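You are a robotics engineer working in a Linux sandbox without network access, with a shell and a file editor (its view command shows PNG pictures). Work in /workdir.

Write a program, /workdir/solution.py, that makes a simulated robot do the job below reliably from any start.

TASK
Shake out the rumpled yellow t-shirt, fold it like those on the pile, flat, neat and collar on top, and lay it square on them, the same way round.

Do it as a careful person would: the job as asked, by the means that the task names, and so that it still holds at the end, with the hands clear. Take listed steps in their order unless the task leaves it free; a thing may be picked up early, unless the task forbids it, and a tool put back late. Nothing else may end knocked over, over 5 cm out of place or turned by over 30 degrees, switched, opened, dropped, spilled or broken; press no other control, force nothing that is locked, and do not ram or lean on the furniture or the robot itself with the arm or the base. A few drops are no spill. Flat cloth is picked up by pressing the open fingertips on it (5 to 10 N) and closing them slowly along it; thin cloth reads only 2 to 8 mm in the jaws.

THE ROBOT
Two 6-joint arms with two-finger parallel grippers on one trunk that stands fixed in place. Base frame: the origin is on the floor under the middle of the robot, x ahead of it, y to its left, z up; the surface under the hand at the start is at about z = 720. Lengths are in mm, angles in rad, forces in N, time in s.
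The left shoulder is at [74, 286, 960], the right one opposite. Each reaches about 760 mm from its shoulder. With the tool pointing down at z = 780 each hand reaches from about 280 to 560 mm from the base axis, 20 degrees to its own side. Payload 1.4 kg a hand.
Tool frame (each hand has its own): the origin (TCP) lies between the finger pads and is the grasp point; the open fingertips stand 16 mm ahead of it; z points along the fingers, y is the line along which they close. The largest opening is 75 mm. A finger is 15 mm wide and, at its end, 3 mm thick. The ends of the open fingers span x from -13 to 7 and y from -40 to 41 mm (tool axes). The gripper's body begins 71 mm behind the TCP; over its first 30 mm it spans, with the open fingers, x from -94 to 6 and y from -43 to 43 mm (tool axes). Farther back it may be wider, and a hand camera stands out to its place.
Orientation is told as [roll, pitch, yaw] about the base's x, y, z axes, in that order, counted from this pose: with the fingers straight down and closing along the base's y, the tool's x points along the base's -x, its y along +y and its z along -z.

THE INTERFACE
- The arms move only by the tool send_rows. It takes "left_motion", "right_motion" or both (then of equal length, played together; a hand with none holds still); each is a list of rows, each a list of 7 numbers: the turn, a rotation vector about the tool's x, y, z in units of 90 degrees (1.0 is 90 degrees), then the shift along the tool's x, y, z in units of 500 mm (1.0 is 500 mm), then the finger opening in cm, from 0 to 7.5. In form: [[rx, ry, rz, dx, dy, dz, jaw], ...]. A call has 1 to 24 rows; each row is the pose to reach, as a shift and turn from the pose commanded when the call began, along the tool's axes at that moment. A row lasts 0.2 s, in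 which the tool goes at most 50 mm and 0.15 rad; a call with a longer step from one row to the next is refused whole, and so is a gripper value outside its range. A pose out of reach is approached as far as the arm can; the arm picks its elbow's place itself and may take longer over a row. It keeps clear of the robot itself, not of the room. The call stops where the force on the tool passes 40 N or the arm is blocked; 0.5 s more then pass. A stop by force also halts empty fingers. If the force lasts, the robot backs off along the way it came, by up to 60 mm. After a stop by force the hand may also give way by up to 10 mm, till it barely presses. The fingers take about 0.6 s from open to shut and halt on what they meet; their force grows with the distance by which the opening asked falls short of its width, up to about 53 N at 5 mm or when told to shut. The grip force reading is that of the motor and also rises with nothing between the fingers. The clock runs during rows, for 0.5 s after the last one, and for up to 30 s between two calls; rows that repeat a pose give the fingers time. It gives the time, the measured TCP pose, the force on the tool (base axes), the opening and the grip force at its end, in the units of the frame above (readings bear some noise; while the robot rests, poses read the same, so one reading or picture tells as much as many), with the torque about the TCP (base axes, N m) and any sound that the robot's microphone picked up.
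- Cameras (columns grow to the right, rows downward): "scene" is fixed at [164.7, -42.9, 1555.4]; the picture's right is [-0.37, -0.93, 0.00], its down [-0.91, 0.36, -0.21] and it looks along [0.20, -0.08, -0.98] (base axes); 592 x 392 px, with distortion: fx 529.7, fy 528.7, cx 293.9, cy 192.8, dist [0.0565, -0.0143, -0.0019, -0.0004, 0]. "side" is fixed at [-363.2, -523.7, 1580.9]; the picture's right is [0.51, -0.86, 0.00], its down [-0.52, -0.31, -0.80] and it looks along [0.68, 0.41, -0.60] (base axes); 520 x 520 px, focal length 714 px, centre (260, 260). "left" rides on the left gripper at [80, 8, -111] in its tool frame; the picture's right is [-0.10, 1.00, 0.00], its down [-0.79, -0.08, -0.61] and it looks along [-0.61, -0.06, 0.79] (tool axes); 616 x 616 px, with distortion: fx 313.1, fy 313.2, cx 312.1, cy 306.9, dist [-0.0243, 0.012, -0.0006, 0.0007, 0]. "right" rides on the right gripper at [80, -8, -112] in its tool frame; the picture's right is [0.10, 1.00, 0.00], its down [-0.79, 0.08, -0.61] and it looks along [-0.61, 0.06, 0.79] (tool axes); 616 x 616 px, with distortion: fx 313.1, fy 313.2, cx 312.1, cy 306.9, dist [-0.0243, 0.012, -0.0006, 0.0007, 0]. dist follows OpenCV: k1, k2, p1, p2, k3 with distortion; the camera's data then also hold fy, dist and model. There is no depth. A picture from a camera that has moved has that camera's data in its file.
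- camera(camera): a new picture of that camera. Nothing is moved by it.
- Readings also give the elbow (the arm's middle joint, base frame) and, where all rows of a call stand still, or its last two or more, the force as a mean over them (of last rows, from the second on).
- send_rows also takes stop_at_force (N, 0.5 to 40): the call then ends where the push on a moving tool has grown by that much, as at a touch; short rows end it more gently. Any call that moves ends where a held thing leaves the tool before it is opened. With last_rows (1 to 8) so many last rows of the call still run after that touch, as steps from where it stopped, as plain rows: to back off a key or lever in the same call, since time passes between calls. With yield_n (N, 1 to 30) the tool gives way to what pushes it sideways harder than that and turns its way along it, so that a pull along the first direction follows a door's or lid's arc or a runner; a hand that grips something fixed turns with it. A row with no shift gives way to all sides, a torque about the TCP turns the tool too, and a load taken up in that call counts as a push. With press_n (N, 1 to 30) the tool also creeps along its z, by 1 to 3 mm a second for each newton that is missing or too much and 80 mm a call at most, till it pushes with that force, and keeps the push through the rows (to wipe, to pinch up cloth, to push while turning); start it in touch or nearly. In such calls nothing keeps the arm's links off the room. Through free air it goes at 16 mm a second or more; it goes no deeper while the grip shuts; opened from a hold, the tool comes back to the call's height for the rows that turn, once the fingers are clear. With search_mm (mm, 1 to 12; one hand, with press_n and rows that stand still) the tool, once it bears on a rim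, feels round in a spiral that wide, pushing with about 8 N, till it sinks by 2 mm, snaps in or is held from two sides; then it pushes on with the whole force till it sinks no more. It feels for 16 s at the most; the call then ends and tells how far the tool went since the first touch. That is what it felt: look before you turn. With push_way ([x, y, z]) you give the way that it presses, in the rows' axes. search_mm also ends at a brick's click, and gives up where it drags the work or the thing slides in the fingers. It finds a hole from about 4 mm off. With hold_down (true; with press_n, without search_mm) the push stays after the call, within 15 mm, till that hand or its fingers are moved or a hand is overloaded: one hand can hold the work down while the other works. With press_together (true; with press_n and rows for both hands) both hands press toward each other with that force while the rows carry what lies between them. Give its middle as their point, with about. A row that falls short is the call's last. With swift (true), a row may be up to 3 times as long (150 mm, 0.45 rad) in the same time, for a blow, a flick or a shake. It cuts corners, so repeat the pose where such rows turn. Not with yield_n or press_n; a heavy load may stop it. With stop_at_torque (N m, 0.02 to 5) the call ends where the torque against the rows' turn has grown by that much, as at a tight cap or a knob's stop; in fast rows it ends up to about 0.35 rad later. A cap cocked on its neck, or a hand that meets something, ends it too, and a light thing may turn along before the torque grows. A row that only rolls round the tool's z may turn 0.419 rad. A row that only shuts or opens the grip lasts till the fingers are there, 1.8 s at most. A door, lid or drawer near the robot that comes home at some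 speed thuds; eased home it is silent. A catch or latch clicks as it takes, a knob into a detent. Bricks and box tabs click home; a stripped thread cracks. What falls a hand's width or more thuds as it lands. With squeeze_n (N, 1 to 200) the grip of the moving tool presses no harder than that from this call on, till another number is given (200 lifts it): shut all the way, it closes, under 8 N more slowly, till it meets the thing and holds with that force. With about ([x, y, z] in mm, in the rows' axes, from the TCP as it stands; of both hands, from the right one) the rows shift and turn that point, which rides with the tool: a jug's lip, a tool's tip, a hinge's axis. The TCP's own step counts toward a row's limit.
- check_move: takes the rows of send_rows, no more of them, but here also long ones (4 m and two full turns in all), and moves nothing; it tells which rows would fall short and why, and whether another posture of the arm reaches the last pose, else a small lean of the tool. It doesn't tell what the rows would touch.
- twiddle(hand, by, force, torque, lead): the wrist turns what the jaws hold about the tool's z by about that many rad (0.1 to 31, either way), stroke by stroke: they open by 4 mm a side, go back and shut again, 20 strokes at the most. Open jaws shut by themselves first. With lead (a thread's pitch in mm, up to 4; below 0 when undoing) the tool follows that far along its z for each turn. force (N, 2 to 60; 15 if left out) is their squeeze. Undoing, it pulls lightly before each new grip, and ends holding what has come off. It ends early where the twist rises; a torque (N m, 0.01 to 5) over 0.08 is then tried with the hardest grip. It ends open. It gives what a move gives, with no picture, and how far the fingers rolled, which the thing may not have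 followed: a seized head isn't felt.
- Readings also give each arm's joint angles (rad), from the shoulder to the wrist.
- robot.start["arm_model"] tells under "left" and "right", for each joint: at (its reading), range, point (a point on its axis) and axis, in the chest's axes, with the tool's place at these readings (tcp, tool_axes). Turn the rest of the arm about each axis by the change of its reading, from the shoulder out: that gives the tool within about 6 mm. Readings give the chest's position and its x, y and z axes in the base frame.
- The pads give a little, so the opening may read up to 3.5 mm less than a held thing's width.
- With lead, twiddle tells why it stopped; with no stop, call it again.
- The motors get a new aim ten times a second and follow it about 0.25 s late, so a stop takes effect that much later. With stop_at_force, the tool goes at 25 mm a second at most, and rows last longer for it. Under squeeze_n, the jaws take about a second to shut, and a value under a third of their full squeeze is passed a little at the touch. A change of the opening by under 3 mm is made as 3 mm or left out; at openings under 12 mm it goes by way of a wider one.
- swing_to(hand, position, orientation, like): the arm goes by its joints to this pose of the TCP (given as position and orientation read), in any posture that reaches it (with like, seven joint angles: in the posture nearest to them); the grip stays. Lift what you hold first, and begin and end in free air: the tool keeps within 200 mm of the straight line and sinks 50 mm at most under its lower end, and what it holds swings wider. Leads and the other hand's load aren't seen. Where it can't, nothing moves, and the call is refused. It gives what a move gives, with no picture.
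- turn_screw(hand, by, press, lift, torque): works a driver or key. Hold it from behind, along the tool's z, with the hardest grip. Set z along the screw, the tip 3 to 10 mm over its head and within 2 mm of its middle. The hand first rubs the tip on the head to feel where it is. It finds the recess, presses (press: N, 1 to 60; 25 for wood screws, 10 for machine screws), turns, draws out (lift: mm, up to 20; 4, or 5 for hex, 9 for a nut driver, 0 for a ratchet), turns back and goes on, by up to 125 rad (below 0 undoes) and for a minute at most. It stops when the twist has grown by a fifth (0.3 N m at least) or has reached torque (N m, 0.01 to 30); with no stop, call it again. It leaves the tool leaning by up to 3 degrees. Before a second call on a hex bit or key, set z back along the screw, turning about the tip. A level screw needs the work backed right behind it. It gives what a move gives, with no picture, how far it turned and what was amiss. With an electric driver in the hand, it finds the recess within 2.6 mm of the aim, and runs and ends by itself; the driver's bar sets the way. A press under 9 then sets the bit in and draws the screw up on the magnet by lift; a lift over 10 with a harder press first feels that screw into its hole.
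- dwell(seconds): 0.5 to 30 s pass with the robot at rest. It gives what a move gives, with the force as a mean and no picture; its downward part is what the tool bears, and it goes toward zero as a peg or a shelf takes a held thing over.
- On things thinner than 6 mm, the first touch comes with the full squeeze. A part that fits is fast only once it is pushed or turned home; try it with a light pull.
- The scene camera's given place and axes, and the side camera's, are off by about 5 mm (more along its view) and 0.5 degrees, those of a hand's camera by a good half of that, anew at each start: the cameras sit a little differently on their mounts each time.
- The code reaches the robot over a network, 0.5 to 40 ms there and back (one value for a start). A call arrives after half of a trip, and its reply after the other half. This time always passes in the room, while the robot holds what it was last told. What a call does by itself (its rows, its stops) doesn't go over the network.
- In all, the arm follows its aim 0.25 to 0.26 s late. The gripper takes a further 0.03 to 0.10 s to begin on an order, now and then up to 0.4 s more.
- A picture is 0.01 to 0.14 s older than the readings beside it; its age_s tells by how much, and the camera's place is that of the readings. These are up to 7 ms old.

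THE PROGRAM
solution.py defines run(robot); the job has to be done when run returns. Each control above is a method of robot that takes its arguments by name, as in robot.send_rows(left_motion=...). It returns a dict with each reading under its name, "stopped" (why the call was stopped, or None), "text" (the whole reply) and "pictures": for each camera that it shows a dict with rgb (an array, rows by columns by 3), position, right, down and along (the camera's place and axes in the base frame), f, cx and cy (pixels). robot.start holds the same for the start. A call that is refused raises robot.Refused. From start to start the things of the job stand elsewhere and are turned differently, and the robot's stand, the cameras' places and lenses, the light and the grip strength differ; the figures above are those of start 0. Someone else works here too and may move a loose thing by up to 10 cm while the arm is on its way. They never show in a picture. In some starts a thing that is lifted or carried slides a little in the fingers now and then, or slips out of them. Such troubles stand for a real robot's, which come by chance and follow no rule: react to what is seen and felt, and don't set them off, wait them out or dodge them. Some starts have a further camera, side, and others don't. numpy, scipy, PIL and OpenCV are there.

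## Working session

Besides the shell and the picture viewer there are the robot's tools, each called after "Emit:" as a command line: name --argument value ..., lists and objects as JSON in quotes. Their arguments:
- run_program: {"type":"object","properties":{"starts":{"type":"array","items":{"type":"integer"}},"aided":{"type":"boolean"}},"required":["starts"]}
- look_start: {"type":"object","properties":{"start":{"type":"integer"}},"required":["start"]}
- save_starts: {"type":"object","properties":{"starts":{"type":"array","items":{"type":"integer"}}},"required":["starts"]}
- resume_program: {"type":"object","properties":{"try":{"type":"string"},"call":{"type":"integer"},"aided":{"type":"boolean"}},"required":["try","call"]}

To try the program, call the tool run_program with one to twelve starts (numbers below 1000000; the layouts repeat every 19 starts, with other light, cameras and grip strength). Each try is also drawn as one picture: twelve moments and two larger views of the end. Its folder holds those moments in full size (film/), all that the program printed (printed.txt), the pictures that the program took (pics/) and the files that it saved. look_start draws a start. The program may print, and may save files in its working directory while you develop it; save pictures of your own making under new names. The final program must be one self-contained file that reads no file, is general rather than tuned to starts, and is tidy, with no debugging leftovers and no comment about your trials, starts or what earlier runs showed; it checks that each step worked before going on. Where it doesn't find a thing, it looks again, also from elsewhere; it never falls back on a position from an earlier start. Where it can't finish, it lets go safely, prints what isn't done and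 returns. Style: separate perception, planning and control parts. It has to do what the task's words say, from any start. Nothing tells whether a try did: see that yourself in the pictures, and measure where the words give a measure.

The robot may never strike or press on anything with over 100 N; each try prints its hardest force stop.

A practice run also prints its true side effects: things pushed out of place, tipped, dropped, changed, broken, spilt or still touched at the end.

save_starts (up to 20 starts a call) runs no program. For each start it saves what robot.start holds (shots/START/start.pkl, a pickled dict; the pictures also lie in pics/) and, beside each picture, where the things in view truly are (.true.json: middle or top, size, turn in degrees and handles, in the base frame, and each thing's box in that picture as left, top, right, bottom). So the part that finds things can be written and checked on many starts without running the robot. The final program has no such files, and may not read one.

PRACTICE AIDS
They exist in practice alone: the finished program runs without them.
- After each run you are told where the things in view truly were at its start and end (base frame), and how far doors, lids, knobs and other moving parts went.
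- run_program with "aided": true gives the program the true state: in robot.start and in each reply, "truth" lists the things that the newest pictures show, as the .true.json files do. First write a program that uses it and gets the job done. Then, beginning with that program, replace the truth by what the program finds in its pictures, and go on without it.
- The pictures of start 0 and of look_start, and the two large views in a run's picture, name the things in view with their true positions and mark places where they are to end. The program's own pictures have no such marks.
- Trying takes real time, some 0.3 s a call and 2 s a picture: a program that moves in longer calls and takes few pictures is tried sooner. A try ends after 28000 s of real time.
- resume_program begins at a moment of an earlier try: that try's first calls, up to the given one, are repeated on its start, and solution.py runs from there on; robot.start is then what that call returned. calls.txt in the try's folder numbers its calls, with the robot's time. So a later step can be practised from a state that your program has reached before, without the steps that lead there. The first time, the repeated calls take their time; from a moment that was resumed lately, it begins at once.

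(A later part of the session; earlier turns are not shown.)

```bash
cd /workdir; python3 -c "
import mujoco; print(mujoco.__version__)"; python3 -c "
import json,pickle,glob,os
for s in sorted(int(x) for x in os.listdir('shots')):
    th={}
    for f in glob.glob(f'shots/{s}/pics/*.true.json'):
        for t in json.load(open(f))['things']:
            th[(t['name'],tuple(t['centre']))]=t
    d=pickle.load(open(f'shots/{s}/start.pkl','rb'))
    print('==',s,s%19,list(d['pictures']),d['pictures']['scene']['position'],d['pictures']['scene']['f'],d['left_position'],d['right_position'],d['chest position'], d['arm_model']['left']['point'][0])
    for k,t in sorted(th.items()):
        print('   ',t['name'][:12],{a:b for a,b in t.items() if a not in('name','box','corners')})
"
```

```text
3.10.0
== 0 0 ['scene', 'right', 'left', 'side'] [ 164.7  -42.9 1555.4] 529.7 [271.0, 40.7, 932.6] [403.1, -271.7, 931.2] [-0.1, 0.1, 960.1] [60.0, 300.0, -40.9]
    checked tea  {'centre': [364.0, 360.0, 733.0], 'top_z': 767.0, 'own_corners': [[203.0, 254.0, 721.0], [487.0, 214.0, 721.0], [517.0, 467.0, 721.0], [239.0, 479.0, 721.0]], 'lies_open': 0.48}
    folded yello {'centre': [369.0, -485.0, 730.0], 'size': [189.0, 229.0, 21.0], 'yaw': -91.0, 'tilt': 0, 'foot_top_z': [718.0, 742.0]}
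    folded yello {'centre': [371.0, -488.0, 751.0], 'size': [189.0, 229.0, 21.0], 'yaw': -89.0, 'tilt': 0, 'foot_top_z': [741.0, 762.0]}
    yellow t-shi {'centre': [422.0, -74.0, 722.0], 'top_z': 728.0, 'own_corners': [[198.0, 103.0, 722.0], [183.0, -230.0, 722.0], [525.0, -332.0, 723.0], [548.0, 173.0, 723.0]], 'lies_open': 1.0, 'neck': [625.0, -83.0, 722.0]}
== 1 1 ['scene', 'right', 'left', 'side'] [ 195.4   37.5 1561.9] 529.7 [311.3, 122.9, 982.4] [256.2, -91.2, 1012.0] [0.1, 0.1, 960.0] [60.0, 300.0, -40.9]
    checked tea  {'centre': [364.0, 460.0, 733.0], 'top_z': 767.0, 'own_corners': [[203.0, 354.0, 721.0], [487.0, 313.0, 721.0], [517.0, 566.0, 721.0], [240.0, 579.0, 721.0]], 'lies_open': 0.48}
    folded yello {'centre': [369.0, -385.0, 730.0], 'size': [189.0, 229.0, 21.0], 'yaw': -91.0, 'tilt': 0, 'foot_top_z': [718.0, 742.0]}
    folded yello {'centre': [371.0, -388.0, 751.0], 'size': [189.0, 229.0, 21.0], 'yaw': -89.0, 'tilt': 0, 'foot_top_z': [741.0, 762.0]}
    yellow t-shi {'centre': [421.0, 15.0, 722.0], 'top_z': 728.0, 'own_corners': [[183.0, 172.0, 722.0], [197.0, -161.0, 722.0], [546.0, -232.0, 722.0], [525.0, 272.0, 723.0]], 'lies_open': 1.0, 'neck': [624.0, 23.0, 722.0]}
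== 2 2 ['scene', 'right', 'left', 'side'] [  89.1 -168.4 1531. ] 529.7 [327.5, 65.3, 933.4] [297.8, -152.4, 970.5] [-0.0, -0.0, 960.1] [60.0, 300.0, -40.9]
    checked tea  {'centre': [364.0, 410.0, 733.0], 'top_z': 767.0, 'own_corners': [[203.0, 304.0, 721.0], [487.0, 263.0, 721.0], [517.0, 516.0, 721.0], [240.0, 529.0, 721.0]], 'lies_open': 0.48}
    folded yello {'centre': [369.0, -435.0, 730.0], 'size': [189.0, 229.0, 21.0], 'yaw': -91.0, 'tilt': 0, 'foot_top_z': [718.0, 742.0]}
    folded yello {'centre': [371.0, -438.0, 751.0], 'size': [189.0, 229.0, 21.0], 'yaw': -89.0, 'tilt': 0, 'foot_top_z': [741.0, 762.0]}
    yellow t-shi {'centre': [428.0, -19.0, 722.0], 'top_z': 729.0, 'own_corners': [[202.0, 154.0, 722.0], [192.0, -179.0, 722.0], [535.0, -275.0, 722.0], [550.0, 229.0, 723.0]], 'lies_open': 1.0, 'neck': [631.0, -25.0, 722.0]}
== 3 3 ['scene', 'right', 'left', 'side'] [  37.8  -50.8 1889.6] 529.7 [301.4, 147.1, 968.6] [312.1, -116.9, 984.9] [0.1, -0.1, 959.8] [60.0, 300.0, -40.9]
    checked tea  {'centre': [364.0, 460.0, 733.0], 'top_z': 767.0, 'own_corners': [[203.0, 354.0, 721.0], [487.0, 313.0, 721.0], [517.0, 566.0, 721.0], [240.0, 579.0, 721.0]], 'lies_open': 0.48}
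    folded yello {'centre': [369.0, -385.0, 730.0], 'size': [189.0, 229.0, 21.0], 'yaw': -91.0, 'tilt': 0, 'foot_top_z': [718.0, 742.0]}
    folded yello {'centre': [371.0, -388.0, 751.0], 'size': [189.0, 229.0, 21.0], 'yaw': -89.0, 'tilt': 0, 'foot_top_z': [741.0, 762.0]}
    yellow t-shi {'centre': [434.0, 25.0, 722.0], 'top_z': 728.0, 'own_corners': [[200.0, 187.0, 722.0], [206.0, -146.0, 722.0], [554.0, -225.0, 723.0], [544.0, 279.0, 723.0]], 'lies_open': 1.0, 'neck': [637.0, 29.0, 722.0]}
== 4 4 ['scene', 'right', 'left', 'side'] [ 210.   85. 1539.] 529.7 [317.0, 104.1, 980.7] [380.0, -227.9, 931.7] [0.0, 0.0, 960.2] [60.0, 300.0, -40.9]
    checked tea  {'centre': [414.0, 410.0, 733.0], 'top_z': 767.0, 'own_corners': [[253.0, 304.0, 721.0], [537.0, 263.0, 721.0], [567.0, 516.0, 721.0], [290.0, 529.0, 721.0]], 'lies_open': 0.48}
    folded yello {'centre': [419.0, -435.0, 730.0], 'size': [189.0, 229.0, 21.0], 'yaw': -91.0, 'tilt': 0, 'foot_top_z': [718.0, 742.0]}
    folded yello {'centre': [421.0, -438.0, 751.0], 'size': [189.0, 229.0, 21.0], 'yaw': -89.0, 'tilt': 0, 'foot_top_z': [741.0, 762.0]}
    yellow t-shi {'centre': [456.0, -31.0, 722.0], 'top_z': 728.0, 'own_corners': [[216.0, 123.0, 722.0], [234.0, -209.0, 722.0], [584.0, -277.0, 723.0], [557.0, 227.0, 723.0]], 'lies_open': 1.0, 'neck': [659.0, -20.0, 722.0]}
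== 5 5 ['scene', 'right', 'left', 'side'] [ 153.9   80.  1550.7] 529.7 [258.9, 91.1, 1001.1] [303.3, -139.4, 1018.8] [0.0, 0.1, 960.0] [60.0, 300.0, -40.9]
    checked tea  {'centre': [364.0, 410.0, 733.0], 'top_z': 767.0, 'own_corners': [[203.0, 304.0, 721.0], [487.0, 263.0, 721.0], [517.0, 516.0, 721.0], [240.0, 529.0, 721.0]], 'lies_open': 0.48}
    folded yello {'centre': [369.0, -435.0, 730.0], 'size': [189.0, 229.0, 21.0], 'yaw': -91.0, 'tilt': 0, 'foot_top_z': [718.0, 742.0]}
    folded yello {'centre': [371.0, -438.0, 751.0], 'size': [189.0, 229.0, 21.0], 'yaw': -89.0, 'tilt': 0, 'foot_top_z': [741.0, 762.0]}
    yellow t-shi {'centre': [435.0, -31.0, 722.0], 'top_z': 728.0, 'own_corners': [[215.0, 151.0, 722.0], [193.0, -182.0, 722.0], [533.0, -290.0, 723.0], [566.0, 214.0, 723.0]], 'lies_open': 1.0, 'neck': [638.0, -44.0, 722.0]}
== 6 6 ['scene', 'right', 'left', 'side'] [ 217.     2.7 1557.6] 529.7 [351.0, 175.7, 932.3] [302.1, -140.0, 1000.8] [-0.0, -0.1, 959.8] [60.0, 300.0, -40.9]
    checked tea  {'centre': [364.0, 460.0, 733.0], 'top_z': 767.0, 'own_corners': [[203.0, 354.0, 721.0], [487.0, 313.0, 721.0], [517.0, 566.0, 721.0], [240.0, 579.0, 721.0]], 'lies_open': 0.48}
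    folded yello {'centre': [369.0, -385.0, 730.0], 'size': [189.0, 229.0, 21.0], 'yaw': -91.0, 'tilt': 0, 'foot_top_z': [718.0, 742.0]}
    folded yello {'centre': [371.0, -388.0, 751.0], 'size': [189.0, 229.0, 21.0], 'yaw': -89.0, 'tilt': 0, 'foot_top_z': [741.0, 762.0]}
    yellow t-shi {'centre': [396.0, 24.0, 722.0], 'top_z': 728.0, 'own_corners': [[161.0, 185.0, 722.0], [169.0, -148.0, 722.0], [517.0, -225.0, 723.0], [505.0, 279.0, 723.0]], 'lies_open': 1.0, 'neck': [599.0, 29.0, 722.0]}
== 7 7 ['scene', 'right', 'left', 'side'] [ 131.6 -127.4 1551. ] 529.7 [316.2, 101.8, 954.0] [366.0, -254.2, 963.4] [0.0, -0.2, 960.0] [60.0, 300.0, -40.9]
    checked tea  {'centre': [364.0, 410.0, 733.0], 'top_z': 767.0, 'own_corners': [[203.0, 304.0, 721.0], [487.0, 263.0, 721.0], [517.0, 516.0, 721.0], [240.0, 529.0, 721.0]], 'lies_open': 0.48}
    folded yello {'centre': [369.0, -435.0, 730.0], 'size': [189.0, 229.0, 21.0], 'yaw': -91.0, 'tilt': 0, 'foot_top_z': [718.0, 742.0]}
    folded yello {'centre': [371.0, -438.0, 751.0], 'size': [189.0, 229.0, 21.0], 'yaw': -89.0, 'tilt': 0, 'foot_top_z': [741.0, 762.0]}
    yellow t-shi {'centre': [403.0, -28.0, 722.0], 'top_z': 728.0, 'own_corners': [[169.0, 135.0, 722.0], [174.0, -198.0, 722.0], [522.0, -279.0, 723.0], [514.0, 226.0, 723.0]], 'lies_open': 1.0, 'neck': [606.0, -25.0, 722.0]}
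== 8 8 ['scene', 'right', 'left', 'side'] [ 185.8   -7.8 1543.5] 529.7 [270.3, 45.6, 954.7] [310.5, -245.7, 1014.7] [0.1, -0.0, 960.0] [60.0, 300.0, -40.9]
    checked tea  {'centre': [414.0, 360.0, 733.0], 'top_z': 767.0, 'own_corners': [[253.0, 254.0, 721.0], [537.0, 213.0, 721.0], [567.0, 466.0, 721.0], [290.0, 479.0, 721.0]], 'lies_open': 0.48}
    folded yello {'centre': [419.0, -485.0, 730.0], 'size': [189.0, 229.0, 21.0], 'yaw': -91.0, 'tilt': 0, 'foot_top_z': [718.0, 742.0]}
    folded yello {'centre': [421.0, -488.0, 751.0], 'size': [189.0, 229.0, 21.0], 'yaw': -89.0, 'tilt': 0, 'foot_top_z': [741.0, 762.0]}
    yellow t-shi {'centre': [466.0, -85.0, 722.0], 'top_z': 728.0, 'own_corners': [[238.0, 86.0, 722.0], [231.0, -246.0, 722.0], [575.0, -340.0, 723.0], [587.0, 164.0, 723.0]], 'lies_open': 1.0, 'neck': [669.0, -90.0, 722.0]}
== 9 9 ['scene', 'right', 'left', 'side'] [  29.9 -158.4 1516.5] 529.7 [324.7, 75.7, 958.9] [331.9, -214.5, 993.0] [-0.1, 0.1, 960.0] [60.0, 300.0, -40.9]
    checked tea  {'centre': [364.0, 410.0, 733.0], 'top_z': 767.0, 'own_corners': [[203.0, 304.0, 721.0], [487.0, 263.0, 721.0], [517.0, 516.0, 721.0], [240.0, 529.0, 721.0]], 'lies_open': 0.48}
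    folded yello {'centre': [369.0, -435.0, 730.0], 'size': [189.0, 229.0, 21.0], 'yaw': -91.0, 'tilt': 0, 'foot_top_z': [718.0, 742.0]}
    folded yello {'centre': [371.0, -438.0, 751.0], 'size': [189.0, 229.0, 21.0], 'yaw': -89.0, 'tilt': 0, 'foot_top_z': [741.0, 762.0]}
    yellow t-shi {'centre': [437.0, -45.0, 722.0], 'top_z': 728.0, 'own_corners': [[205.0, 121.0, 722.0], [206.0, -212.0, 722.0], [553.0, -297.0, 723.0], [551.0, 208.0, 723.0]], 'lies_open': 1.0, 'neck': [640.0, -45.0, 722.0]}
== 10 10 ['scene', 'right', 'left', 'side'] [ 114.6 -167.8 1532.4] 529.7 [313.7, 123.7, 957.7] [347.2, -186.8, 932.1] [0.1, 0.1, 959.9] [60.0, 300.0, -40.9]
    checked tea  {'centre': [364.0, 460.0, 733.0], 'top_z': 767.0, 'own_corners': [[203.0, 354.0, 721.0], [487.0, 313.0, 721.0], [517.0, 566.0, 721.0], [240.0, 579.0, 721.0]], 'lies_open': 0.48}
    folded yello {'centre': [369.0, -385.0, 730.0], 'size': [189.0, 229.0, 21.0], 'yaw': -91.0, 'tilt': 0, 'foot_top_z': [718.0, 742.0]}
    folded yello {'centre': [371.0, -388.0, 751.0], 'size': [189.0, 229.0, 21.0], 'yaw': -89.0, 'tilt': 0, 'foot_top_z': [741.0, 762.0]}
    yellow t-shi {'centre': [401.0, 25.0, 722.0], 'top_z': 728.0, 'own_corners': [[159.0, 177.0, 722.0], [181.0, -156.0, 722.0], [532.0, -219.0, 723.0], [499.0, 284.0, 723.0]], 'lies_open': 1.0, 'neck': [604.0, 38.0, 722.0]}
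== 11 11 ['scene', 'right', 'left', 'side'] [ 382.3   78.1 1554.3] 529.7 [328.5, 57.6, 933.1] [313.9, -241.0, 1026.0] [0.1, -0.1, 960.0] [60.0, 300.0, -40.9]
    checked tea  {'centre': [464.0, 360.0, 733.0], 'top_z': 767.0, 'own_corners': [[303.0, 254.0, 721.0], [587.0, 213.0, 721.0], [617.0, 466.0, 721.0], [340.0, 479.0, 721.0]], 'lies_open': 0.48}
    folded yello {'centre': [469.0, -485.0, 730.0], 'size': [189.0, 229.0, 21.0], 'yaw': -91.0, 'tilt': 0, 'foot_top_z': [718.0, 742.0]}
    folded yello {'centre': [471.0, -488.0, 751.0], 'size': [189.0, 229.0, 21.0], 'yaw': -89.0, 'tilt': 0, 'foot_top_z': [741.0, 762.0]}
    yellow t-shi {'centre': [554.0, -95.0, 722.0], 'top_z': 728.0, 'own_corners': [[325.0, 74.0, 722.0], [321.0, -259.0, 722.0], [666.0, -349.0, 723.0], [672.0, 156.0, 723.0]], 'lies_open': 1.0, 'neck': [757.0, -98.0, 722.0]}
== 12 12 ['scene', 'right', 'left', 'side'] [ 202.7 -168.9 1549.6] 529.7 [259.4, 81.2, 998.6] [319.5, -231.4, 990.7] [-0.1, 0.0, 960.0] [60.0, 300.0, -40.9]
    checked tea  {'centre': [364.0, 410.0, 733.0], 'top_z': 767.0, 'own_corners': [[203.0, 304.0, 721.0], [487.0, 263.0, 721.0], [517.0, 516.0, 721.0], [240.0, 529.0, 721.0]], 'lies_open': 0.48}
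    folded yello {'centre': [369.0, -435.0, 730.0], 'size': [189.0, 229.0, 21.0], 'yaw': -91.0, 'tilt': 0, 'foot_top_z': [718.0, 742.0]}
    folded yello {'centre': [371.0, -438.0, 751.0], 'size': [189.0, 229.0, 21.0], 'yaw': -89.0, 'tilt': 0, 'foot_top_z': [741.0, 762.0]}
    yellow t-shi {'centre': [384.0, -42.0, 722.0], 'top_z': 728.0, 'own_corners': [[154.0, 126.0, 722.0], [152.0, -207.0, 722.0], [497.0, -295.0, 723.0], [500.0, 209.0, 723.0]], 'lies_open': 1.0, 'neck': [587.0, -43.0, 722.0]}
== 13 13 ['scene', 'right', 'left', 'side'] [ 149.  -193.1 1520.5] 529.7 [288.4, 169.2, 1012.4] [373.2, -129.0, 932.3] [-0.0, 0.0, 960.2] [60.0, 300.0, -40.9]
    checked tea  {'centre': [364.0, 510.0, 733.0], 'top_z': 767.0, 'own_corners': [[203.0, 404.0, 721.0], [487.0, 363.0, 721.0], [517.0, 616.0, 721.0], [240.0, 629.0, 721.0]], 'lies_open': 0.48}
    folded yello {'centre': [369.0, -335.0, 730.0], 'size': [189.0, 229.0, 21.0], 'yaw': -91.0, 'tilt': 0, 'foot_top_z': [718.0, 742.0]}
    folded yello {'centre': [371.0, -338.0, 751.0], 'size': [189.0, 229.0, 21.0], 'yaw': -89.0, 'tilt': 0, 'foot_top_z': [741.0, 762.0]}
    yellow t-shi {'centre': [415.0, 63.0, 722.0], 'top_z': 729.0, 'own_corners': [[182.0, 227.0, 722.0], [186.0, -106.0, 722.0], [533.0, -188.0, 723.0], [527.0, 317.0, 723.0]], 'lies_open': 1.0, 'neck': [618.0, 65.0, 722.0]}
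== 14 14 ['scene', 'right', 'left', 'side'] [ 143.  -120.3 1550.4] 529.7 [274.0, 18.8, 961.6] [373.8, -280.8, 931.7] [-0.0, -0.1, 960.1] [60.0, 300.0, -40.9]
    checked tea  {'centre': [364.0, 360.0, 733.0], 'top_z': 767.0, 'own_corners': [[203.0, 254.0, 721.0], [487.0, 214.0, 721.0], [517.0, 467.0, 721.0], [239.0, 479.0, 721.0]], 'lies_open': 0.48}
    folded yello {'centre': [369.0, -485.0, 730.0], 'size': [189.0, 229.0, 21.0], 'yaw': -91.0, 'tilt': 0, 'foot_top_z': [718.0, 742.0]}
    folded yello {'centre': [371.0, -488.0, 751.0], 'size': [189.0, 229.0, 21.0], 'yaw': -89.0, 'tilt': 0, 'foot_top_z': [741.0, 762.0]}
    yellow t-shi {'centre': [394.0, -85.0, 722.0], 'top_z': 729.0, 'own_corners': [[168.0, 88.0, 722.0], [157.0, -244.0, 722.0], [501.0, -341.0, 723.0], [516.0, 163.0, 723.0]], 'lies_open': 1.0, 'neck': [597.0, -91.0, 722.0]}
== 15 15 ['scene', 'right', 'left', 'side'] [ 165.2  -37.2 1544.6] 529.7 [391.6, 178.9, 931.6] [268.2, -58.4, 969.6] [0.2, 0.0, 960.1] [60.0, 300.0, -40.9]
    checked tea  {'centre': [364.0, 510.0, 733.0], 'top_z': 767.0, 'own_corners': [[203.0, 404.0, 721.0], [487.0, 363.0, 721.0], [517.0, 616.0, 721.0], [240.0, 629.0, 721.0]], 'lies_open': 0.48}
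    folded yello {'centre': [369.0, -335.0, 730.0], 'size': [189.0, 229.0, 21.0], 'yaw': -91.0, 'tilt': 0, 'foot_top_z': [718.0, 742.0]}
    folded yello {'centre': [371.0, -338.0, 751.0], 'size': [189.0, 229.0, 21.0], 'yaw': -89.0, 'tilt': 0, 'foot_top_z': [741.0, 762.0]}
    yellow t-shi {'centre': [397.0, 70.0, 722.0], 'top_z': 728.0, 'own_corners': [[159.0, 228.0, 722.0], [172.0, -105.0, 722.0], [521.0, -178.0, 723.0], [502.0, 327.0, 723.0]], 'lies_open': 1.0, 'neck': [600.0, 78.0, 722.0]}
== 16 16 ['scene', 'right', 'left', 'side'] [ 544.7 -153.9 1527.1] 529.7 [284.8, 173.9, 1017.7] [321.7, -88.2, 932.5] [0.1, 0.1, 960.0] [60.0, 300.0, -40.9]
    folded yello {'centre': [469.0, -335.0, 730.0], 'size': [189.0, 229.0, 21.0], 'yaw': -91.0, 'tilt': 0, 'foot_top_z': [718.0, 742.0]}
    folded yello {'centre': [471.0, -338.0, 751.0], 'size': [189.0, 229.0, 21.0], 'yaw': -89.0, 'tilt': 0, 'foot_top_z': [741.0, 762.0]}
    yellow t-shi {'centre': [546.0, 69.0, 722.0], 'top_z': 729.0, 'own_corners': [[301.0, 214.0, 722.0], [330.0, -117.0, 722.0], [682.0, -173.0, 723.0], [638.0, 330.0, 723.0]], 'lies_open': 1.0, 'neck': [748.0, 86.0, 722.0]}
== 17 17 ['scene', 'right', 'left', 'side'] [ 173.5  100.  1565.3] 529.7 [311.5, 244.6, 995.6] [271.6, -34.1, 956.1] [0.1, 0.1, 959.9] [60.0, 300.0, -40.9]
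    checked tea  {'centre': [364.0, 560.0, 733.0], 'top_z': 767.0, 'own_corners': [[203.0, 454.0, 721.0], [487.0, 413.0, 721.0], [517.0, 666.0, 721.0], [240.0, 679.0, 721.0]], 'lies_open': 0.48}
    folded yello {'centre': [369.0, -285.0, 730.0], 'size': [189.0, 229.0, 21.0], 'yaw': -91.0, 'tilt': 0, 'foot_top_z': [718.0, 742.0]}
    folded yello {'centre': [371.0, -288.0, 751.0], 'size': [189.0, 229.0, 21.0], 'yaw': -89.0, 'tilt': 0, 'foot_top_z': [741.0, 762.0]}
    yellow t-shi {'centre': [460.0, 110.0, 722.0], 'top_z': 728.0, 'own_corners': [[221.0, 266.0, 722.0], [236.0, -67.0, 722.0], [586.0, -137.0, 723.0], [563.0, 367.0, 723.0]], 'lies_open': 1.0, 'neck': [663.0, 119.0, 722.0]}
== 18 18 ['scene', 'right', 'left', 'side'] [  43.4  148.3 1522.3] 529.7 [301.2, 148.9, 998.1] [303.6, -141.0, 971.4] [-0.1, -0.1, 960.0] [60.0, 300.0, -40.9]
    checked tea  {'centre': [364.0, 460.0, 733.0], 'top_z': 767.0, 'own_corners': [[203.0, 354.0, 721.0], [487.0, 313.0, 721.0], [517.0, 566.0, 721.0], [240.0, 579.0, 721.0]], 'lies_open': 0.48}
    folded yello {'centre': [369.0, -385.0, 730.0], 'size': [189.0, 229.0, 21.0], 'yaw': -91.0, 'tilt': 0, 'foot_top_z': [718.0, 742.0]}
    folded yello {'centre': [371.0, -388.0, 751.0], 'size': [189.0, 229.0, 21.0], 'yaw': -89.0, 'tilt': 0, 'foot_top_z': [741.0, 762.0]}
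    yellow t-shi {'centre': [302.0, 144.0, 747.0], 'top_z': 797.0, 'own_corners': [[294.0, 137.0, 721.0], [351.0, 153.0, 721.0], [390.0, 163.0, 722.0], [213.0, 121.0, 721.0]], 'lies_open': 0.24, 'neck': [403.0, 108.0, 723.0]}
== 19 0 ['scene', 'right', 'left', 'side'] [ 133.2 -222.8 1545.2] 529.7 [327.1, 70.4, 932.9] [335.7, -303.9, 1000.0] [0.0, 0.1, 959.9] [60.0, 300.0, -40.9]
    checked tea  {'centre': [364.0, 360.0, 733.0], 'top_z': 767.0, 'own_corners': [[203.0, 254.0, 721.0], [487.0, 213.0, 721.0], [517.0, 466.0, 721.0], [240.0, 479.0, 721.0]], 'lies_open': 0.48}
    folded yello {'centre': [369.0, -485.0, 730.0], 'size': [189.0, 229.0, 21.0], 'yaw': -91.0, 'tilt': 0, 'foot_top_z': [718.0, 742.0]}
    folded yello {'centre': [371.0, -488.0, 751.0], 'size': [189.0, 229.0, 21.0], 'yaw': -89.0, 'tilt': 0, 'foot_top_z': [741.0, 762.0]}
    yellow t-shi {'centre': [422.0, -74.0, 722.0], 'top_z': 728.0, 'own_corners': [[198.0, 102.0, 722.0], [183.0, -230.0, 722.0], [525.0, -332.0, 723.0], [548.0, 172.0, 723.0]], 'lies_open': 1.0, 'neck': [625.0, -84.0, 722.0]}
== 20 1 ['scene', 'right', 'left', 'side'] [ 151.5  -95.  1551.1] 529.7 [313.3, 118.5, 957.9] [302.3, -142.8, 991.6] [-0.1, 0.0, 959.9] [60.0, 300.0, -40.9]
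    checked tea  {'centre': [364.0, 460.0, 733.0], 'top_z': 767.0, 'own_corners': [[203.0, 354.0, 721.0], [487.0, 313.0, 721.0], [517.0, 566.0, 721.0], [240.0, 579.0, 721.0]], 'lies_open': 0.48}
    folded yello {'centre': [369.0, -385.0, 730.0], 'size': [189.0, 229.0, 21.0], 'yaw': -91.0, 'tilt': 0, 'foot_top_z': [718.0, 742.0]}
    folded yello {'centre': [371.0, -388.0, 751.0], 'size': [189.0, 229.0, 21.0], 'yaw': -89.0, 'tilt': 0, 'foot_top_z': [741.0, 762.0]}
    yellow t-shi {'centre': [421.0, 15.0, 722.0], 'top_z': 728.0, 'own_corners': [[183.0, 172.0, 722.0], [197.0, -161.0, 722.0], [546.0, -232.0, 722.0], [525.0, 272.0, 723.0]], 'lies_open': 1.0, 'neck': [624.0, 23.0, 722.0]}
== 21 2 ['scene', 'right', 'left', 'side'] [ 157.   -27.9 1557.9] 529.7 [371.4, 138.5, 932.6] [391.0, -203.8, 932.1] [0.0, 0.3, 959.9] [60.0, 300.0, -40.9]
    checked tea  {'centre': [364.0, 410.0, 733.0], 'top_z': 767.0, 'own_corners': [[203.0, 304.0, 721.0], [487.0, 263.0, 721.0], [517.0, 516.0, 721.0], [240.0, 529.0, 721.0]], 'lies_open': 0.48}
    folded yello {'centre': [369.0, -435.0, 730.0], 'size': [189.0, 229.0, 21.0], 'yaw': -91.0, 'tilt': 0, 'foot_top_z': [718.0, 742.0]}
    folded yello {'centre': [371.0, -438.0, 751.0], 'size': [189.0, 229.0, 21.0], 'yaw': -89.0, 'tilt': 0, 'foot_top_z': [741.0, 762.0]}
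    yellow t-shi {'centre': [428.0, -19.0, 722.0], 'top_z': 729.0, 'own_corners': [[202.0, 154.0, 722.0], [192.0, -179.0, 722.0], [535.0, -275.0, 722.0], [550.0, 229.0, 723.0]], 'lies_open': 1.0, 'neck': [631.0, -25.0, 722.0]}
== 37 18 ['scene', 'right', 'left', 'side'] [  86.5  132.2 1546.4] 529.7 [300.1, 150.9, 995.0] [356.7, -171.5, 956.4] [0.2, -0.1, 960.1] [60.0, 300.0, -40.9]
    checked tea  {'centre': [364.0, 460.0, 733.0], 'top_z': 767.0, 'own_corners': [[203.0, 354.0, 721.0], [487.0, 313.0, 721.0], [517.0, 566.0, 721.0], [240.0, 579.0, 721.0]], 'lies_open': 0.48}
    folded yello {'centre': [369.0, -385.0, 730.0], 'size': [189.0, 229.0, 21.0], 'yaw': -91.0, 'tilt': 0, 'foot_top_z': [718.0, 742.0]}
    folded yello {'centre': [371.0, -388.0, 751.0], 'size': [189.0, 229.0, 21.0], 'yaw': -89.0, 'tilt': 0, 'foot_top_z': [741.0, 762.0]}
    yellow t-shi {'centre': [302.0, 144.0, 747.0], 'top_z': 797.0, 'own_corners': [[294.0, 137.0, 721.0], [351.0, 153.0, 721.0], [390.0, 163.0, 722.0], [213.0, 121.0, 721.0]], 'lies_open': 0.24, 'neck': [403.0, 108.0, 723.0]}
== 56 18 ['scene', 'right', 'left', 'side'] [  75.7 -107.1 1530.7] 529.7 [392.2, 208.0, 932.5] [303.7, -140.0, 984.0] [-0.1, 0.0, 960.0] [60.0, 300.0, -40.9]
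    checked tea  {'centre': [364.0, 460.0, 733.0], 'top_z': 767.0, 'own_corners': [[203.0, 354.0, 721.0], [487.0, 313.0, 721.0], [517.0, 566.0, 721.0], [240.0, 579.0, 721.0]], 'lies_open': 0.48}
    folded yello {'centre': [369.0, -385.0, 730.0], 'size': [189.0, 229.0, 21.0], 'yaw': -91.0, 'tilt': 0, 'foot_top_z': [718.0, 742.0]}
    folded yello {'centre': [371.0, -388.0, 751.0], 'size': [189.0, 229.0, 21.0], 'yaw': -89.0, 'tilt': 0, 'foot_top_z': [741.0, 762.0]}
    yellow t-shi {'centre': [302.0, 144.0, 747.0], 'top_z': 797.0, 'own_corners': [[294.0, 137.0, 721.0], [351.0, 153.0, 721.0], [390.0, 163.0, 722.0], [213.0, 121.0, 721.0]], 'lies_open': 0.24, 'neck': [403.0, 108.0, 723.0]}
== 75 18 ['scene', 'right', 'left', 'side'] [ 305.   -39.  1562.8] 492.2 [357.0, 169.0, 932.3] [373.0, -131.1, 931.9] [-0.0, -0.0, 960.0] [60.0, 300.0, -40.9]
    checked tea  {'centre': [364.0, 460.0, 733.0], 'top_z': 767.0, 'own_corners': [[203.0, 354.0, 721.0], [487.0, 313.0, 721.0], [517.0, 566.0, 721.0], [240.0, 579.0, 721.0]], 'lies_open': 0.48}
    folded yello {'centre': [369.0, -385.0, 730.0], 'size': [189.0, 229.0, 21.0], 'yaw': -91.0, 'tilt': 0, 'foot_top_z': [718.0, 742.0]}
    folded yello {'centre': [371.0, -388.0, 751.0], 'size': [189.0, 229.0, 21.0], 'yaw': -89.0, 'tilt': 0, 'foot_top_z': [741.0, 762.0]}
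    yellow t-shi {'centre': [302.0, 144.0, 747.0], 'top_z': 797.0, 'own_corners': [[294.0, 137.0, 721.0], [351.0, 153.0, 721.0], [390.0, 163.0, 722.0], [213.0, 121.0, 721.0]], 'lies_open': 0.24, 'neck': [403.0, 108.0, 723.0]}
== 94 18 ['scene', 'right', 'left', 'side'] [  92.7  127.  1537.5] 529.7 [369.3, 145.4, 932.3] [312.9, -117.4, 980.0] [-0.1, -0.0, 959.9] [60.0, 300.0, -40.9]
    checked tea  {'centre': [364.0, 460.0, 733.0], 'top_z': 767.0, 'own_corners': [[203.0, 354.0, 721.0], [487.0, 313.0, 721.0], [517.0, 566.0, 721.0], [240.0, 579.0, 721.0]], 'lies_open': 0.48}
    folded yello {'centre': [369.0, -385.0, 730.0], 'size': [189.0, 229.0, 21.0], 'yaw': -91.0, 'tilt': 0, 'foot_top_z': [718.0, 742.0]}
    folded yello {'centre': [371.0, -388.0, 751.0], 'size': [189.0, 229.0, 21.0], 'yaw': -89.0, 'tilt': 0, 'foot_top_z': [741.0, 762.0]}
    yellow t-shi {'centre': [302.0, 144.0, 747.0], 'top_z': 797.0, 'own_corners': [[294.0, 137.0, 721.0], [351.0, 153.0, 721.0], [390.0, 163.0, 722.0], [213.0, 121.0, 721.0]], 'lies_open': 0.24, 'neck': [403.0, 108.0, 723.0]}
== 1000 12 ['scene', 'right', 'left', 'side'] [ 155.7  161.  1516.3] 529.7 [320.5, 90.6, 932.9] [348.0, -186.0, 955.5] [-0.2, -0.1, 960.0] [60.0, 300.0, -40.9]
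    checked tea  {'centre': [364.0, 410.0, 733.0], 'top_z': 767.0, 'own_corners': [[203.0, 304.0, 721.0], [487.0, 263.0, 721.0], [517.0, 516.0, 721.0], [240.0, 529.0, 721.0]], 'lies_open': 0.48}
    folded yello {'centre': [369.0, -435.0, 730.0], 'size': [189.0, 229.0, 21.0], 'yaw': -91.0, 'tilt': 0, 'foot_top_z': [718.0, 742.0]}
    folded yello {'centre': [371.0, -438.0, 751.0], 'size': [189.0, 229.0, 21.0], 'yaw': -89.0, 'tilt': 0, 'foot_top_z': [741.0, 762.0]}
    yellow t-shi {'centre': [384.0, -42.0, 722.0], 'top_z': 728.0, 'own_corners': [[154.0, 126.0, 722.0], [152.0, -207.0, 722.0], [497.0, -295.0, 723.0], [500.0, 209.0, 723.0]], 'lies_open': 1.0, 'neck': [587.0, -43.0, 722.0]}
== 1001 13 ['scene', 'right', 'left', 'side'] [  79.1  169.9 1522.1] 529.7 [288.0, 172.6, 1013.3] [371.2, -134.6, 932.2] [-0.0, -0.0, 960.2] [60.0, 300.0, -40.9]
    checked tea  {'centre': [364.0, 510.0, 733.0], 'top_z': 767.0, 'own_corners': [[203.0, 404.0, 721.0], [487.0, 363.0, 721.0], [517.0, 616.0, 721.0], [240.0, 629.0, 721.0]], 'lies_open': 0.48}
    folded yello {'centre': [369.0, -335.0, 730.0], 'size': [189.0, 229.0, 21.0], 'yaw': -91.0, 'tilt': 0, 'foot_top_z': [718.0, 742.0]}
    folded yello {'centre': [371.0, -338.0, 751.0], 'size': [189.0, 229.0, 21.0], 'yaw': -89.0, 'tilt': 0, 'foot_top_z': [741.0, 762.0]}
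    yellow t-shi {'centre': [415.0, 63.0, 722.0], 'top_z': 729.0, 'own_corners': [[182.0, 227.0, 722.0], [186.0, -106.0, 722.0], [533.0, -188.0, 723.0], [527.0, 317.0, 723.0]], 'lies_open': 1.0, 'neck': [618.0, 65.0, 722.0]}
== 1002 14 ['scene', 'right', 'left', 'side'] [ 233.1   10.7 1550.4] 529.7 [266.4, 66.2, 998.4] [328.1, -223.1, 997.6] [0.2, 0.1, 959.9] [60.0, 300.0, -40.9]
    checked tea  {'centre': [364.0, 360.0, 733.0], 'top_z': 767.0, 'own_corners': [[203.0, 254.0, 721.0], [487.0, 213.0, 721.0], [517.0, 466.0, 721.0], [240.0, 479.0, 721.0]], 'lies_open': 0.48}
    folded yello {'centre': [369.0, -485.0, 730.0], 'size': [189.0, 229.0, 21.0], 'yaw': -91.0, 'tilt': 0, 'foot_top_z': [718.0, 742.0]}
    folded yello {'centre': [371.0, -488.0, 751.0], 'size': [189.0, 229.0, 21.0], 'yaw': -89.0, 'tilt': 0, 'foot_top_z': [741.0, 762.0]}
    yellow t-shi {'centre': [394.0, -85.0, 722.0], 'top_z': 729.0, 'own_corners': [[168.0, 88.0, 722.0], [157.0, -244.0, 722.0], [501.0, -341.0, 723.0], [516.0, 163.0, 723.0]], 'lies_open': 1.0, 'neck': [597.0, -92.0, 722.0]}
== 50000 11 ['scene', 'right', 'left', 'side'] [ 176.6  -79.4 1540.9] 529.7 [327.0, 73.0, 932.9] [321.8, -230.7, 932.0] [0.0, -0.0, 960.2] [60.0, 300.0, -40.9]
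    checked tea  {'centre': [464.0, 360.0, 733.0], 'top_z': 767.0, 'own_corners': [[303.0, 254.0, 721.0], [587.0, 213.0, 721.0], [617.0, 466.0, 721.0], [340.0, 479.0, 721.0]], 'lies_open': 0.48}
    folded yello {'centre': [469.0, -485.0, 730.0], 'size': [189.0, 229.0, 21.0], 'yaw': -91.0, 'tilt': 0, 'foot_top_z': [718.0, 742.0]}
    folded yello {'centre': [471.0, -488.0, 751.0], 'size': [189.0, 229.0, 21.0], 'yaw': -89.0, 'tilt': 0, 'foot_top_z': [741.0, 762.0]}
    yellow t-shi {'centre': [554.0, -95.0, 722.0], 'top_z': 728.0, 'own_corners': [[325.0, 74.0, 722.0], [321.0, -259.0, 722.0], [666.0, -349.0, 723.0], [672.0, 156.0, 723.0]], 'lies_open': 1.0, 'neck': [757.0, -98.0, 722.0]}
== 50001 12 ['scene', 'right', 'left', 'side'] [ 311.  -234.5 1532.1] 529.7 [264.5, 64.2, 1002.0] [384.1, -184.1, 931.9] [-0.0, -0.1, 960.1] [60.0, 300.0, -40.9]
    checked tea  {'centre': [364.0, 410.0, 733.0], 'top_z': 767.0, 'own_corners': [[203.0, 304.0, 721.0], [487.0, 263.0, 721.0], [517.0, 516.0, 721.0], [240.0, 529.0, 721.0]], 'lies_open': 0.48}
    folded yello {'centre': [369.0, -435.0, 730.0], 'size': [189.0, 229.0, 21.0], 'yaw': -91.0, 'tilt': 0, 'foot_top_z': [718.0, 742.0]}
    folded yello {'centre': [371.0, -438.0, 751.0], 'size': [189.0, 229.0, 21.0], 'yaw': -89.0, 'tilt': 0, 'foot_top_z': [741.0, 762.0]}
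    yellow t-shi {'centre': [384.0, -42.0, 722.0], 'top_z': 728.0, 'own_corners': [[154.0, 126.0, 722.0], [152.0, -207.0, 722.0], [497.0, -295.0, 723.0], [500.0, 209.0, 723.0]], 'lies_open': 1.0, 'neck': [587.0, -43.0, 722.0]}
== 123456 13 ['scene', 'right', 'left', 'side'] [ 137.9  196.5 1541.8] 529.7 [319.8, 233.4, 994.5] [326.2, -68.5, 932.3] [0.1, -0.1, 959.8] [60.0, 300.0, -40.9]
    checked tea  {'centre': [364.0, 510.0, 733.0], 'top_z': 767.0, 'own_corners': [[203.0, 404.0, 721.0], [487.0, 364.0, 721.0], [517.0, 617.0, 721.0], [239.0, 629.0, 721.0]], 'lies_open': 0.48}
    folded yello {'centre': [369.0, -335.0, 730.0], 'size': [189.0, 229.0, 21.0], 'yaw': -91.0, 'tilt': 0, 'foot_top_z': [718.0, 742.0]}
    folded yello {'centre': [371.0, -338.0, 751.0], 'size': [189.0, 229.0, 21.0], 'yaw': -89.0, 'tilt': 0, 'foot_top_z': [741.0, 762.0]}
    yellow t-shi {'centre': [415.0, 63.0, 722.0], 'top_z': 729.0, 'own_corners': [[182.0, 227.0, 722.0], [186.0, -106.0, 722.0], [533.0, -188.0, 723.0], [527.0, 317.0, 723.0]], 'lies_open': 1.0, 'neck': [618.0, 66.0, 722.0]}
== 999999 10 ['scene', 'right', 'left', 'side'] [ 103.2  163.5 1523.3] 529.7 [312.9, 126.0, 986.3] [311.5, -117.8, 974.8] [-0.3, 0.1, 960.0] [60.0, 300.0, -40.9]
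    checked tea  {'centre': [364.0, 460.0, 733.0], 'top_z': 767.0, 'own_corners': [[203.0, 354.0, 721.0], [487.0, 313.0, 721.0], [517.0, 566.0, 721.0], [240.0, 579.0, 721.0]], 'lies_open': 0.48}
    folded yello {'centre': [369.0, -385.0, 730.0], 'size': [189.0, 229.0, 21.0], 'yaw': -91.0, 'tilt': 0, 'foot_top_z': [718.0, 742.0]}
    folded yello {'centre': [371.0, -388.0, 751.0], 'size': [189.0, 229.0, 21.0], 'yaw': -89.0, 'tilt': 0, 'foot_top_z': [741.0, 762.0]}
    yellow t-shi {'centre': [401.0, 25.0, 722.0], 'top_z': 728.0, 'own_corners': [[159.0, 177.0, 722.0], [181.0, -156.0, 722.0], [532.0, -219.0, 723.0], [499.0, 284.0, 723.0]], 'lies_open': 1.0, 'neck': [604.0, 38.0, 722.0]}
```

```bash
mkdir -p /workdir/dev && cd /workdir/dev && cat > kin.py <<'EOF'
import numpy as np, pickle
from scipy.spatial.transform import Rotation as Rot
R0=np.diag([-1.,1,-1])
def rot(axis,a):
    x,y,z=axis;K=np.array([[0,-z,y],[z,0,-x],[-y,x,0]]);return np.eye(3)+np.sin(a)*K+(1-np.cos(a))*K@K
class Arm:
    J=[0,1,3,4,5,6]
    def __init__(s,m,chest):
        s.at=np.array(m['at'])[s.J];s.rng=np.array(m['range'])[s.J];s.pt=np.array(m['point'])[s.J]+chest
        s.ax=np.array(m['axis'])[s.J];s.ax/=np.linalg.norm(s.ax,axis=1)[:,None]
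        s.tcp=np.array(m['tcp'])+chest;s.R=Rot.from_matrix(np.array(m['tool_axes']).T).as_matrix()
    def fk(s,q):
        R=np.eye(3);t=np.zeros(3);P=[];A=[]
        for p,a,d in zip(s.pt,s.ax,q-s.at):
            P.append(R@p+t);A.append(R@a)
            r=rot(a,d);t=t+R@(p-r@p);R=R@r
        return R@s.tcp+t,R@s.R,np.array(P),np.array(A)
    def ik(s,p,R,q=None):
        q=s.at.copy() if q is None else q.copy()
        for i in range(60):
            t,r,P,A=s.fk(q)
            e=np.r_[p-t,200*Rot.from_matrix(R@r.T).as_rotvec()]
            if np.linalg.norm(e)<.3:break
            J=np.vstack([np.cross(A,t-P).T,200*A.T])
            dq=np.linalg.solve(J.T@J+100*np.eye(6),J.T@e)
            q=np.clip(q+dq*min(1,.4/np.abs(dq).max()),s.rng[:,0]+.02,s.rng[:,1]-.02)
        return q,np.linalg.norm(e)
def ori(yaw,tilt=0,lean=0):
    return rot([0,0,1],yaw)@rot([0,1,0],-tilt)@rot([1,0,0],lean)@R0
if __name__=='__main__':
    d=pickle.load(open('../shots/0/start.pkl','rb'))
    a=Arm(d['arm_model']['right'],np.array(d['chest position']))
    for z in (736,800,950,1100,1200,1300):
      for tilt in (-20,0,15,30,45,60,90):
        ok=[]
        q=a.at.copy();q[0]=0;q[5]=0
        for r in range(100,800,10):
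            qq,e=a.ik(np.array([60+r,-300,z]),ori(0,np.radians(tilt)),q)
            if e<1:ok.append(r)
        print(z,tilt,(ok[0],ok[-1]) if ok else None,end=' | ')
      print()
    for yaw in (90,):
      for tilt in (-30,0,30):
       for lean in (-45,-30,-15,0,15,30,45):
        ok=[]
        q=a.at.copy();q[0]=0;q[5]=0
        for r in range(100,800,10):
            qq,e=a.ik(np.array([60+r,-300,736]),ori(np.radians(yaw),np.radians(tilt),np.radians(lean)),q)
            if e<1:ok.append(r)
        print(yaw,tilt,lean,(ok[0],ok[-1]) if ok else None,end=' | ')
       print()
EOF
python3 kin.py
cd /workdir; python3 -c "
import cv2,numpy as np
ims=[cv2.imread(f'shots/{i}/pics/000_side.png') for i in (3,11,18)]
ims=[cv2.resize(i,(520,520)) for i in ims]
cv2.imwrite('m1.png',np.hstack(ims))"
```

```text
736 -20 (100, 400) | 736 0 (100, 490) | 736 15 (130, 550) | 736 30 (200, 610) | 736 45 (250, 670) | 736 60 (350, 710) | 736 90 (590, 740) | 
800 -20 (100, 390) | 800 0 (100, 480) | 800 15 (100, 550) | 800 30 (160, 610) | 800 45 (240, 670) | 800 60 (300, 720) | 800 90 (570, 760) | 
950 -20 (100, 250) | 950 0 (100, 410) | 950 15 (100, 500) | 950 30 (100, 570) | 950 45 (100, 630) | 950 60 (160, 700) | 950 90 (350, 770) | 
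1100 -20 None | 1100 0 None | 1100 15 None | 1100 30 (130, 450) | 1100 45 (100, 540) | 1100 60 (100, 620) | 1100 90 (190, 740) | 
1200 -20 None | 1200 0 None | 1200 15 None | 1200 30 None | 1200 45 (180, 420) | 1200 60 (100, 530) | 1200 90 (100, 690) | 
1300 -20 None | 1300 0 None | 1300 15 None | 1300 30 None | 1300 45 None | 1300 60 (250, 330) | 1300 90 (100, 600) | 
90 -30 -45 (100, 690) | 90 -30 -30 (100, 640) | 90 -30 -15 (100, 570) | 90 -30 0 (100, 510) | 90 -30 15 (100, 440) | 90 -30 30 (100, 360) | 90 -30 45 (100, 270) | 
90 0 -45 (270, 700) | 90 0 -30 (230, 650) | 90 0 -15 (170, 590) | 90 0 0 (100, 530) | 90 0 15 (100, 470) | 90 0 30 (100, 390) | 90 0 45 (100, 300) | 
90 30 -45 (280, 700) | 90 30 -30 (230, 650) | 90 30 -15 (150, 590) | 90 30 0 (110, 530) | 90 30 15 (100, 450) | 90 30 30 (100, 370) | 90 30 45 (100, 280) | 
```

View /workdir/m1.png

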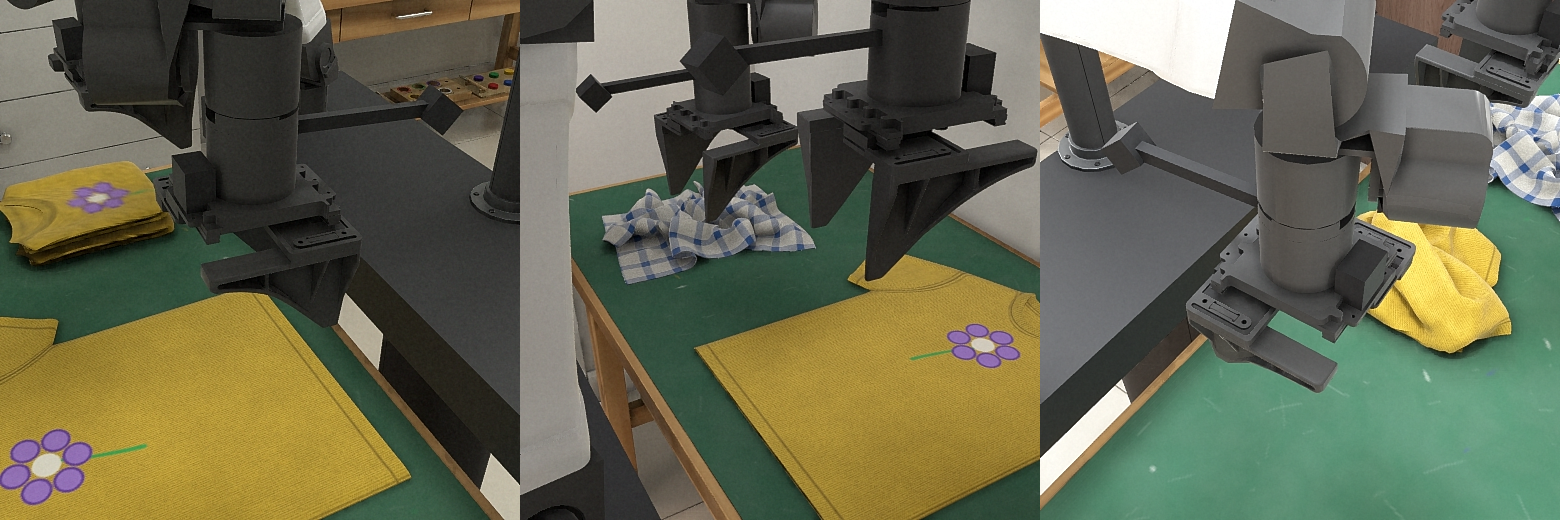

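```bash
cd /workdir/dev && cat > lib0.py <<'EOF'
import numpy as np, cv2, time, pickle
from scipy.spatial.transform import Rotation as Rot, Slerp
R0=np.diag([-1.,1,-1])
HANDS=('left','right')
SIGN={'left':1,'right':-1}
def rot(axis,a):
    x,y,z=axis;K=np.array([[0,-z,y],[z,0,-x],[-y,x,0]]);return np.eye(3)+np.sin(a)*K+(1-np.cos(a))*K@K
def ori(yaw=0,tilt=0,lean=0):
    yaw,tilt,lean=np.radians([yaw,tilt,lean])
    return rot([0,0,1],yaw)@rot([0,1,0],-tilt)@rot([1,0,0],lean)@R0
def rpy(R): return Rot.from_matrix(R@R0.T).as_euler('xyz')
def from_rpy(o): return Rot.from_euler('xyz',o).as_matrix()@R0
class Rig:
    def __init__(s,robot):
        s.r=robot;s.last=robot.start;s.cmd={};s.jaw={};s.n=0;s.shots=[]
        for h in HANDS:
            s.cmd[h]=s.pose(h);s.jaw[h]=s.last[h+'_grip_width']
    def pose(s,h): return np.array(s.last[h+'_position'],float),from_rpy(s.last[h+'_orientation'])
    def say(s,tag,hs=HANDS):
        l=s.last
        print(f"[{s.n}] t={l['time']:.1f} {tag}",'STOP:'+str(l['stopped']) if l.get('stopped') else '')
        for h in hs:
            p,R=s.pose(h);c,Rc=s.cmd[h]
            print('    ',h[0],p.round(0),'d',(p-c).round(1),'dr',np.degrees(Rot.from_matrix(R@Rc.T).as_rotvec()).round(1),'F',l[h+'_wrist_force'],'w',l[h+'_grip_width'],l[h+'_finger_force'])
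    def swing(s,h,p,R,**k):
        s.last=s.r.swing_to(hand=h,position=[float(x) for x in p],orientation=[float(x) for x in rpy(R)],**k);s.n+=1
        s.cmd[h]=(np.array(p,float),R)
    def rows(s,h,path):
        p0,Q=s.cmd[h]
        return [[float(x) for x in np.r_[Rot.from_matrix(Q.T@R).as_rotvec()/(np.pi/2),Q.T@(p-p0)/500,j/10]] for p,R,j in path]
    def play(s,paths,**k):
        n=len(next(iter(paths.values())))
        for i in range(0,n,24):
            s.last=s.r.send_rows(**{h+'_motion':s.rows(h,p[i:i+24]) for h,p in paths.items()},**k);s.n+=1
            for h,p in paths.items():
                e=p[i:i+24][-1];s.cmd[h]=(e[0],e[1]);s.jaw[h]=e[2]
            if s.last.get('stopped'):
                print('stopped',s.last['stopped'])
                for h in paths:s.cmd[h]=s.pose(h)
                return False
        return True
    def plan(s,way,step=40,hold=0):
        """way: {hand:[(p,R,jaw),...]} None keeps"""
        cur={h:(*s.cmd[h],s.jaw[h]) for h in way};out={h:[] for h in way}
        for i in range(len(next(iter(way.values())))):
            nx={};n=1
            for h in way:
                w=tuple(way[h][i])+(None,)*3
                nx[h]=tuple(c if v is None else (np.array(v,float) if k<2 else v) for k,(c,v) in enumerate(zip(cur[h],w)))
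                n=max(n,np.linalg.norm(nx[h][0]-cur[h][0])/step,Rot.from_matrix(nx[h][1]@cur[h][1].T).magnitude()/(step*.0029))
            n=int(np.ceil(n))
            for h in way:
                a,b=cur[h],nx[h];rv=Rot.from_matrix(b[1]@a[1].T).as_rotvec()
                for t in np.arange(1,n+1)/n:
                    out[h].append((a[0]+t*(b[0]-a[0]),Rot.from_rotvec(t*rv).as_matrix()@a[1],a[2]+t*(b[2]-a[2])))
            cur=nx
        for h in way: out[h]+=[out[h][-1]]*hold
        return out
    def go(s,way,step=40,hold=0,**k): return s.play(s.plan(way,step,hold),**k)
    def look(s,c,name=None):
        r=s.r.camera(camera=c);s.n+=1
        p=r['pictures'][c]
        if name: pickle.dump(dict(p,truth=r.get('truth'),read={k:v for k,v in r.items() if k not in('pictures','text')}),open(name+'.pkl','wb'))
        return p
EOF
cat > e1.py <<'EOF'
def run(robot):
    g=Rig(robot);t0=time.time()
    g.say('start')
    for h in HANDS:
        sg=SIGN[h]
        g.swing(h,[230,sg*620,960],ori(sg*60,10));g.say('park',[h])
    print(g.last['text']);print({k:type(v) for k,v in g.last.items()})
    g.look('scene','s0');g.look('left','l0');g.look('right','r0')
    print('real',time.time()-t0)
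    g.swing('left',[330,150,850],ori(0));g.swing('right',[330,-130,850],ori(0));g.say('over')
    # reach probes
    for x in (250,220,200,180,160):
      for yaw in (0,60,-60,90):
        rows=g.rows('right',[(np.array([x,-130,736.]),ori(yaw),75)])
        try: print(x,yaw,robot.check_move(right_motion=rows)['text'][:300].replace('\n',' '))
        except Exception as e: print(x,yaw,'ref',e)
    g.go({'left':[([300,150,770],)],'right':[([300,-100,770],)]});g.say('low');print(g.last['text']);print(list(g.last['pictures']))
    g.look('left','l1');g.look('right','r1')
    for h in HANDS:
        p=g.cmd[h][0]
        g.go({h:[(p-[0,0,50],)]},step=5,stop_at_force=6);g.say('touch',[h]);print(g.last['text'][:400])
    print('real',time.time()-t0)
    g.go({h:[(None,None,75)] for h in HANDS},hold=4,press_n=7);g.say('press');print(g.last['text'])
    g.play({h:[(*g.cmd[h],j) for j in np.linspace(70,0,12)] for h in HANDS},press_n=7);g.say('close');print(g.last['text'])
    g.look('left','l2');g.look('right','r2')
    g.go({h:[(g.cmd[h][0]+[0,0,100],)] for h in HANDS},step=20);g.say('lift')
    g.look('left','l3');g.look('scene','s3');g.look('side','d3')
    g.go({h:[(g.cmd[h][0]+[150,0,200],ori(0,30))] for h in HANDS},step=30);g.say('lift')
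    g.look('left','l4');g.look('scene','s4');g.look('side','d4')
    print('real',time.time()-t0)
EOF
cat > mk.sh <<'EOF'
#!/bin/sh
cd /workdir/dev; cat "$@" > /workdir/solution.py
EOF
chmod +x mk.sh; ./mk.sh lib0.py e1.py
```

```text
(no output)
```

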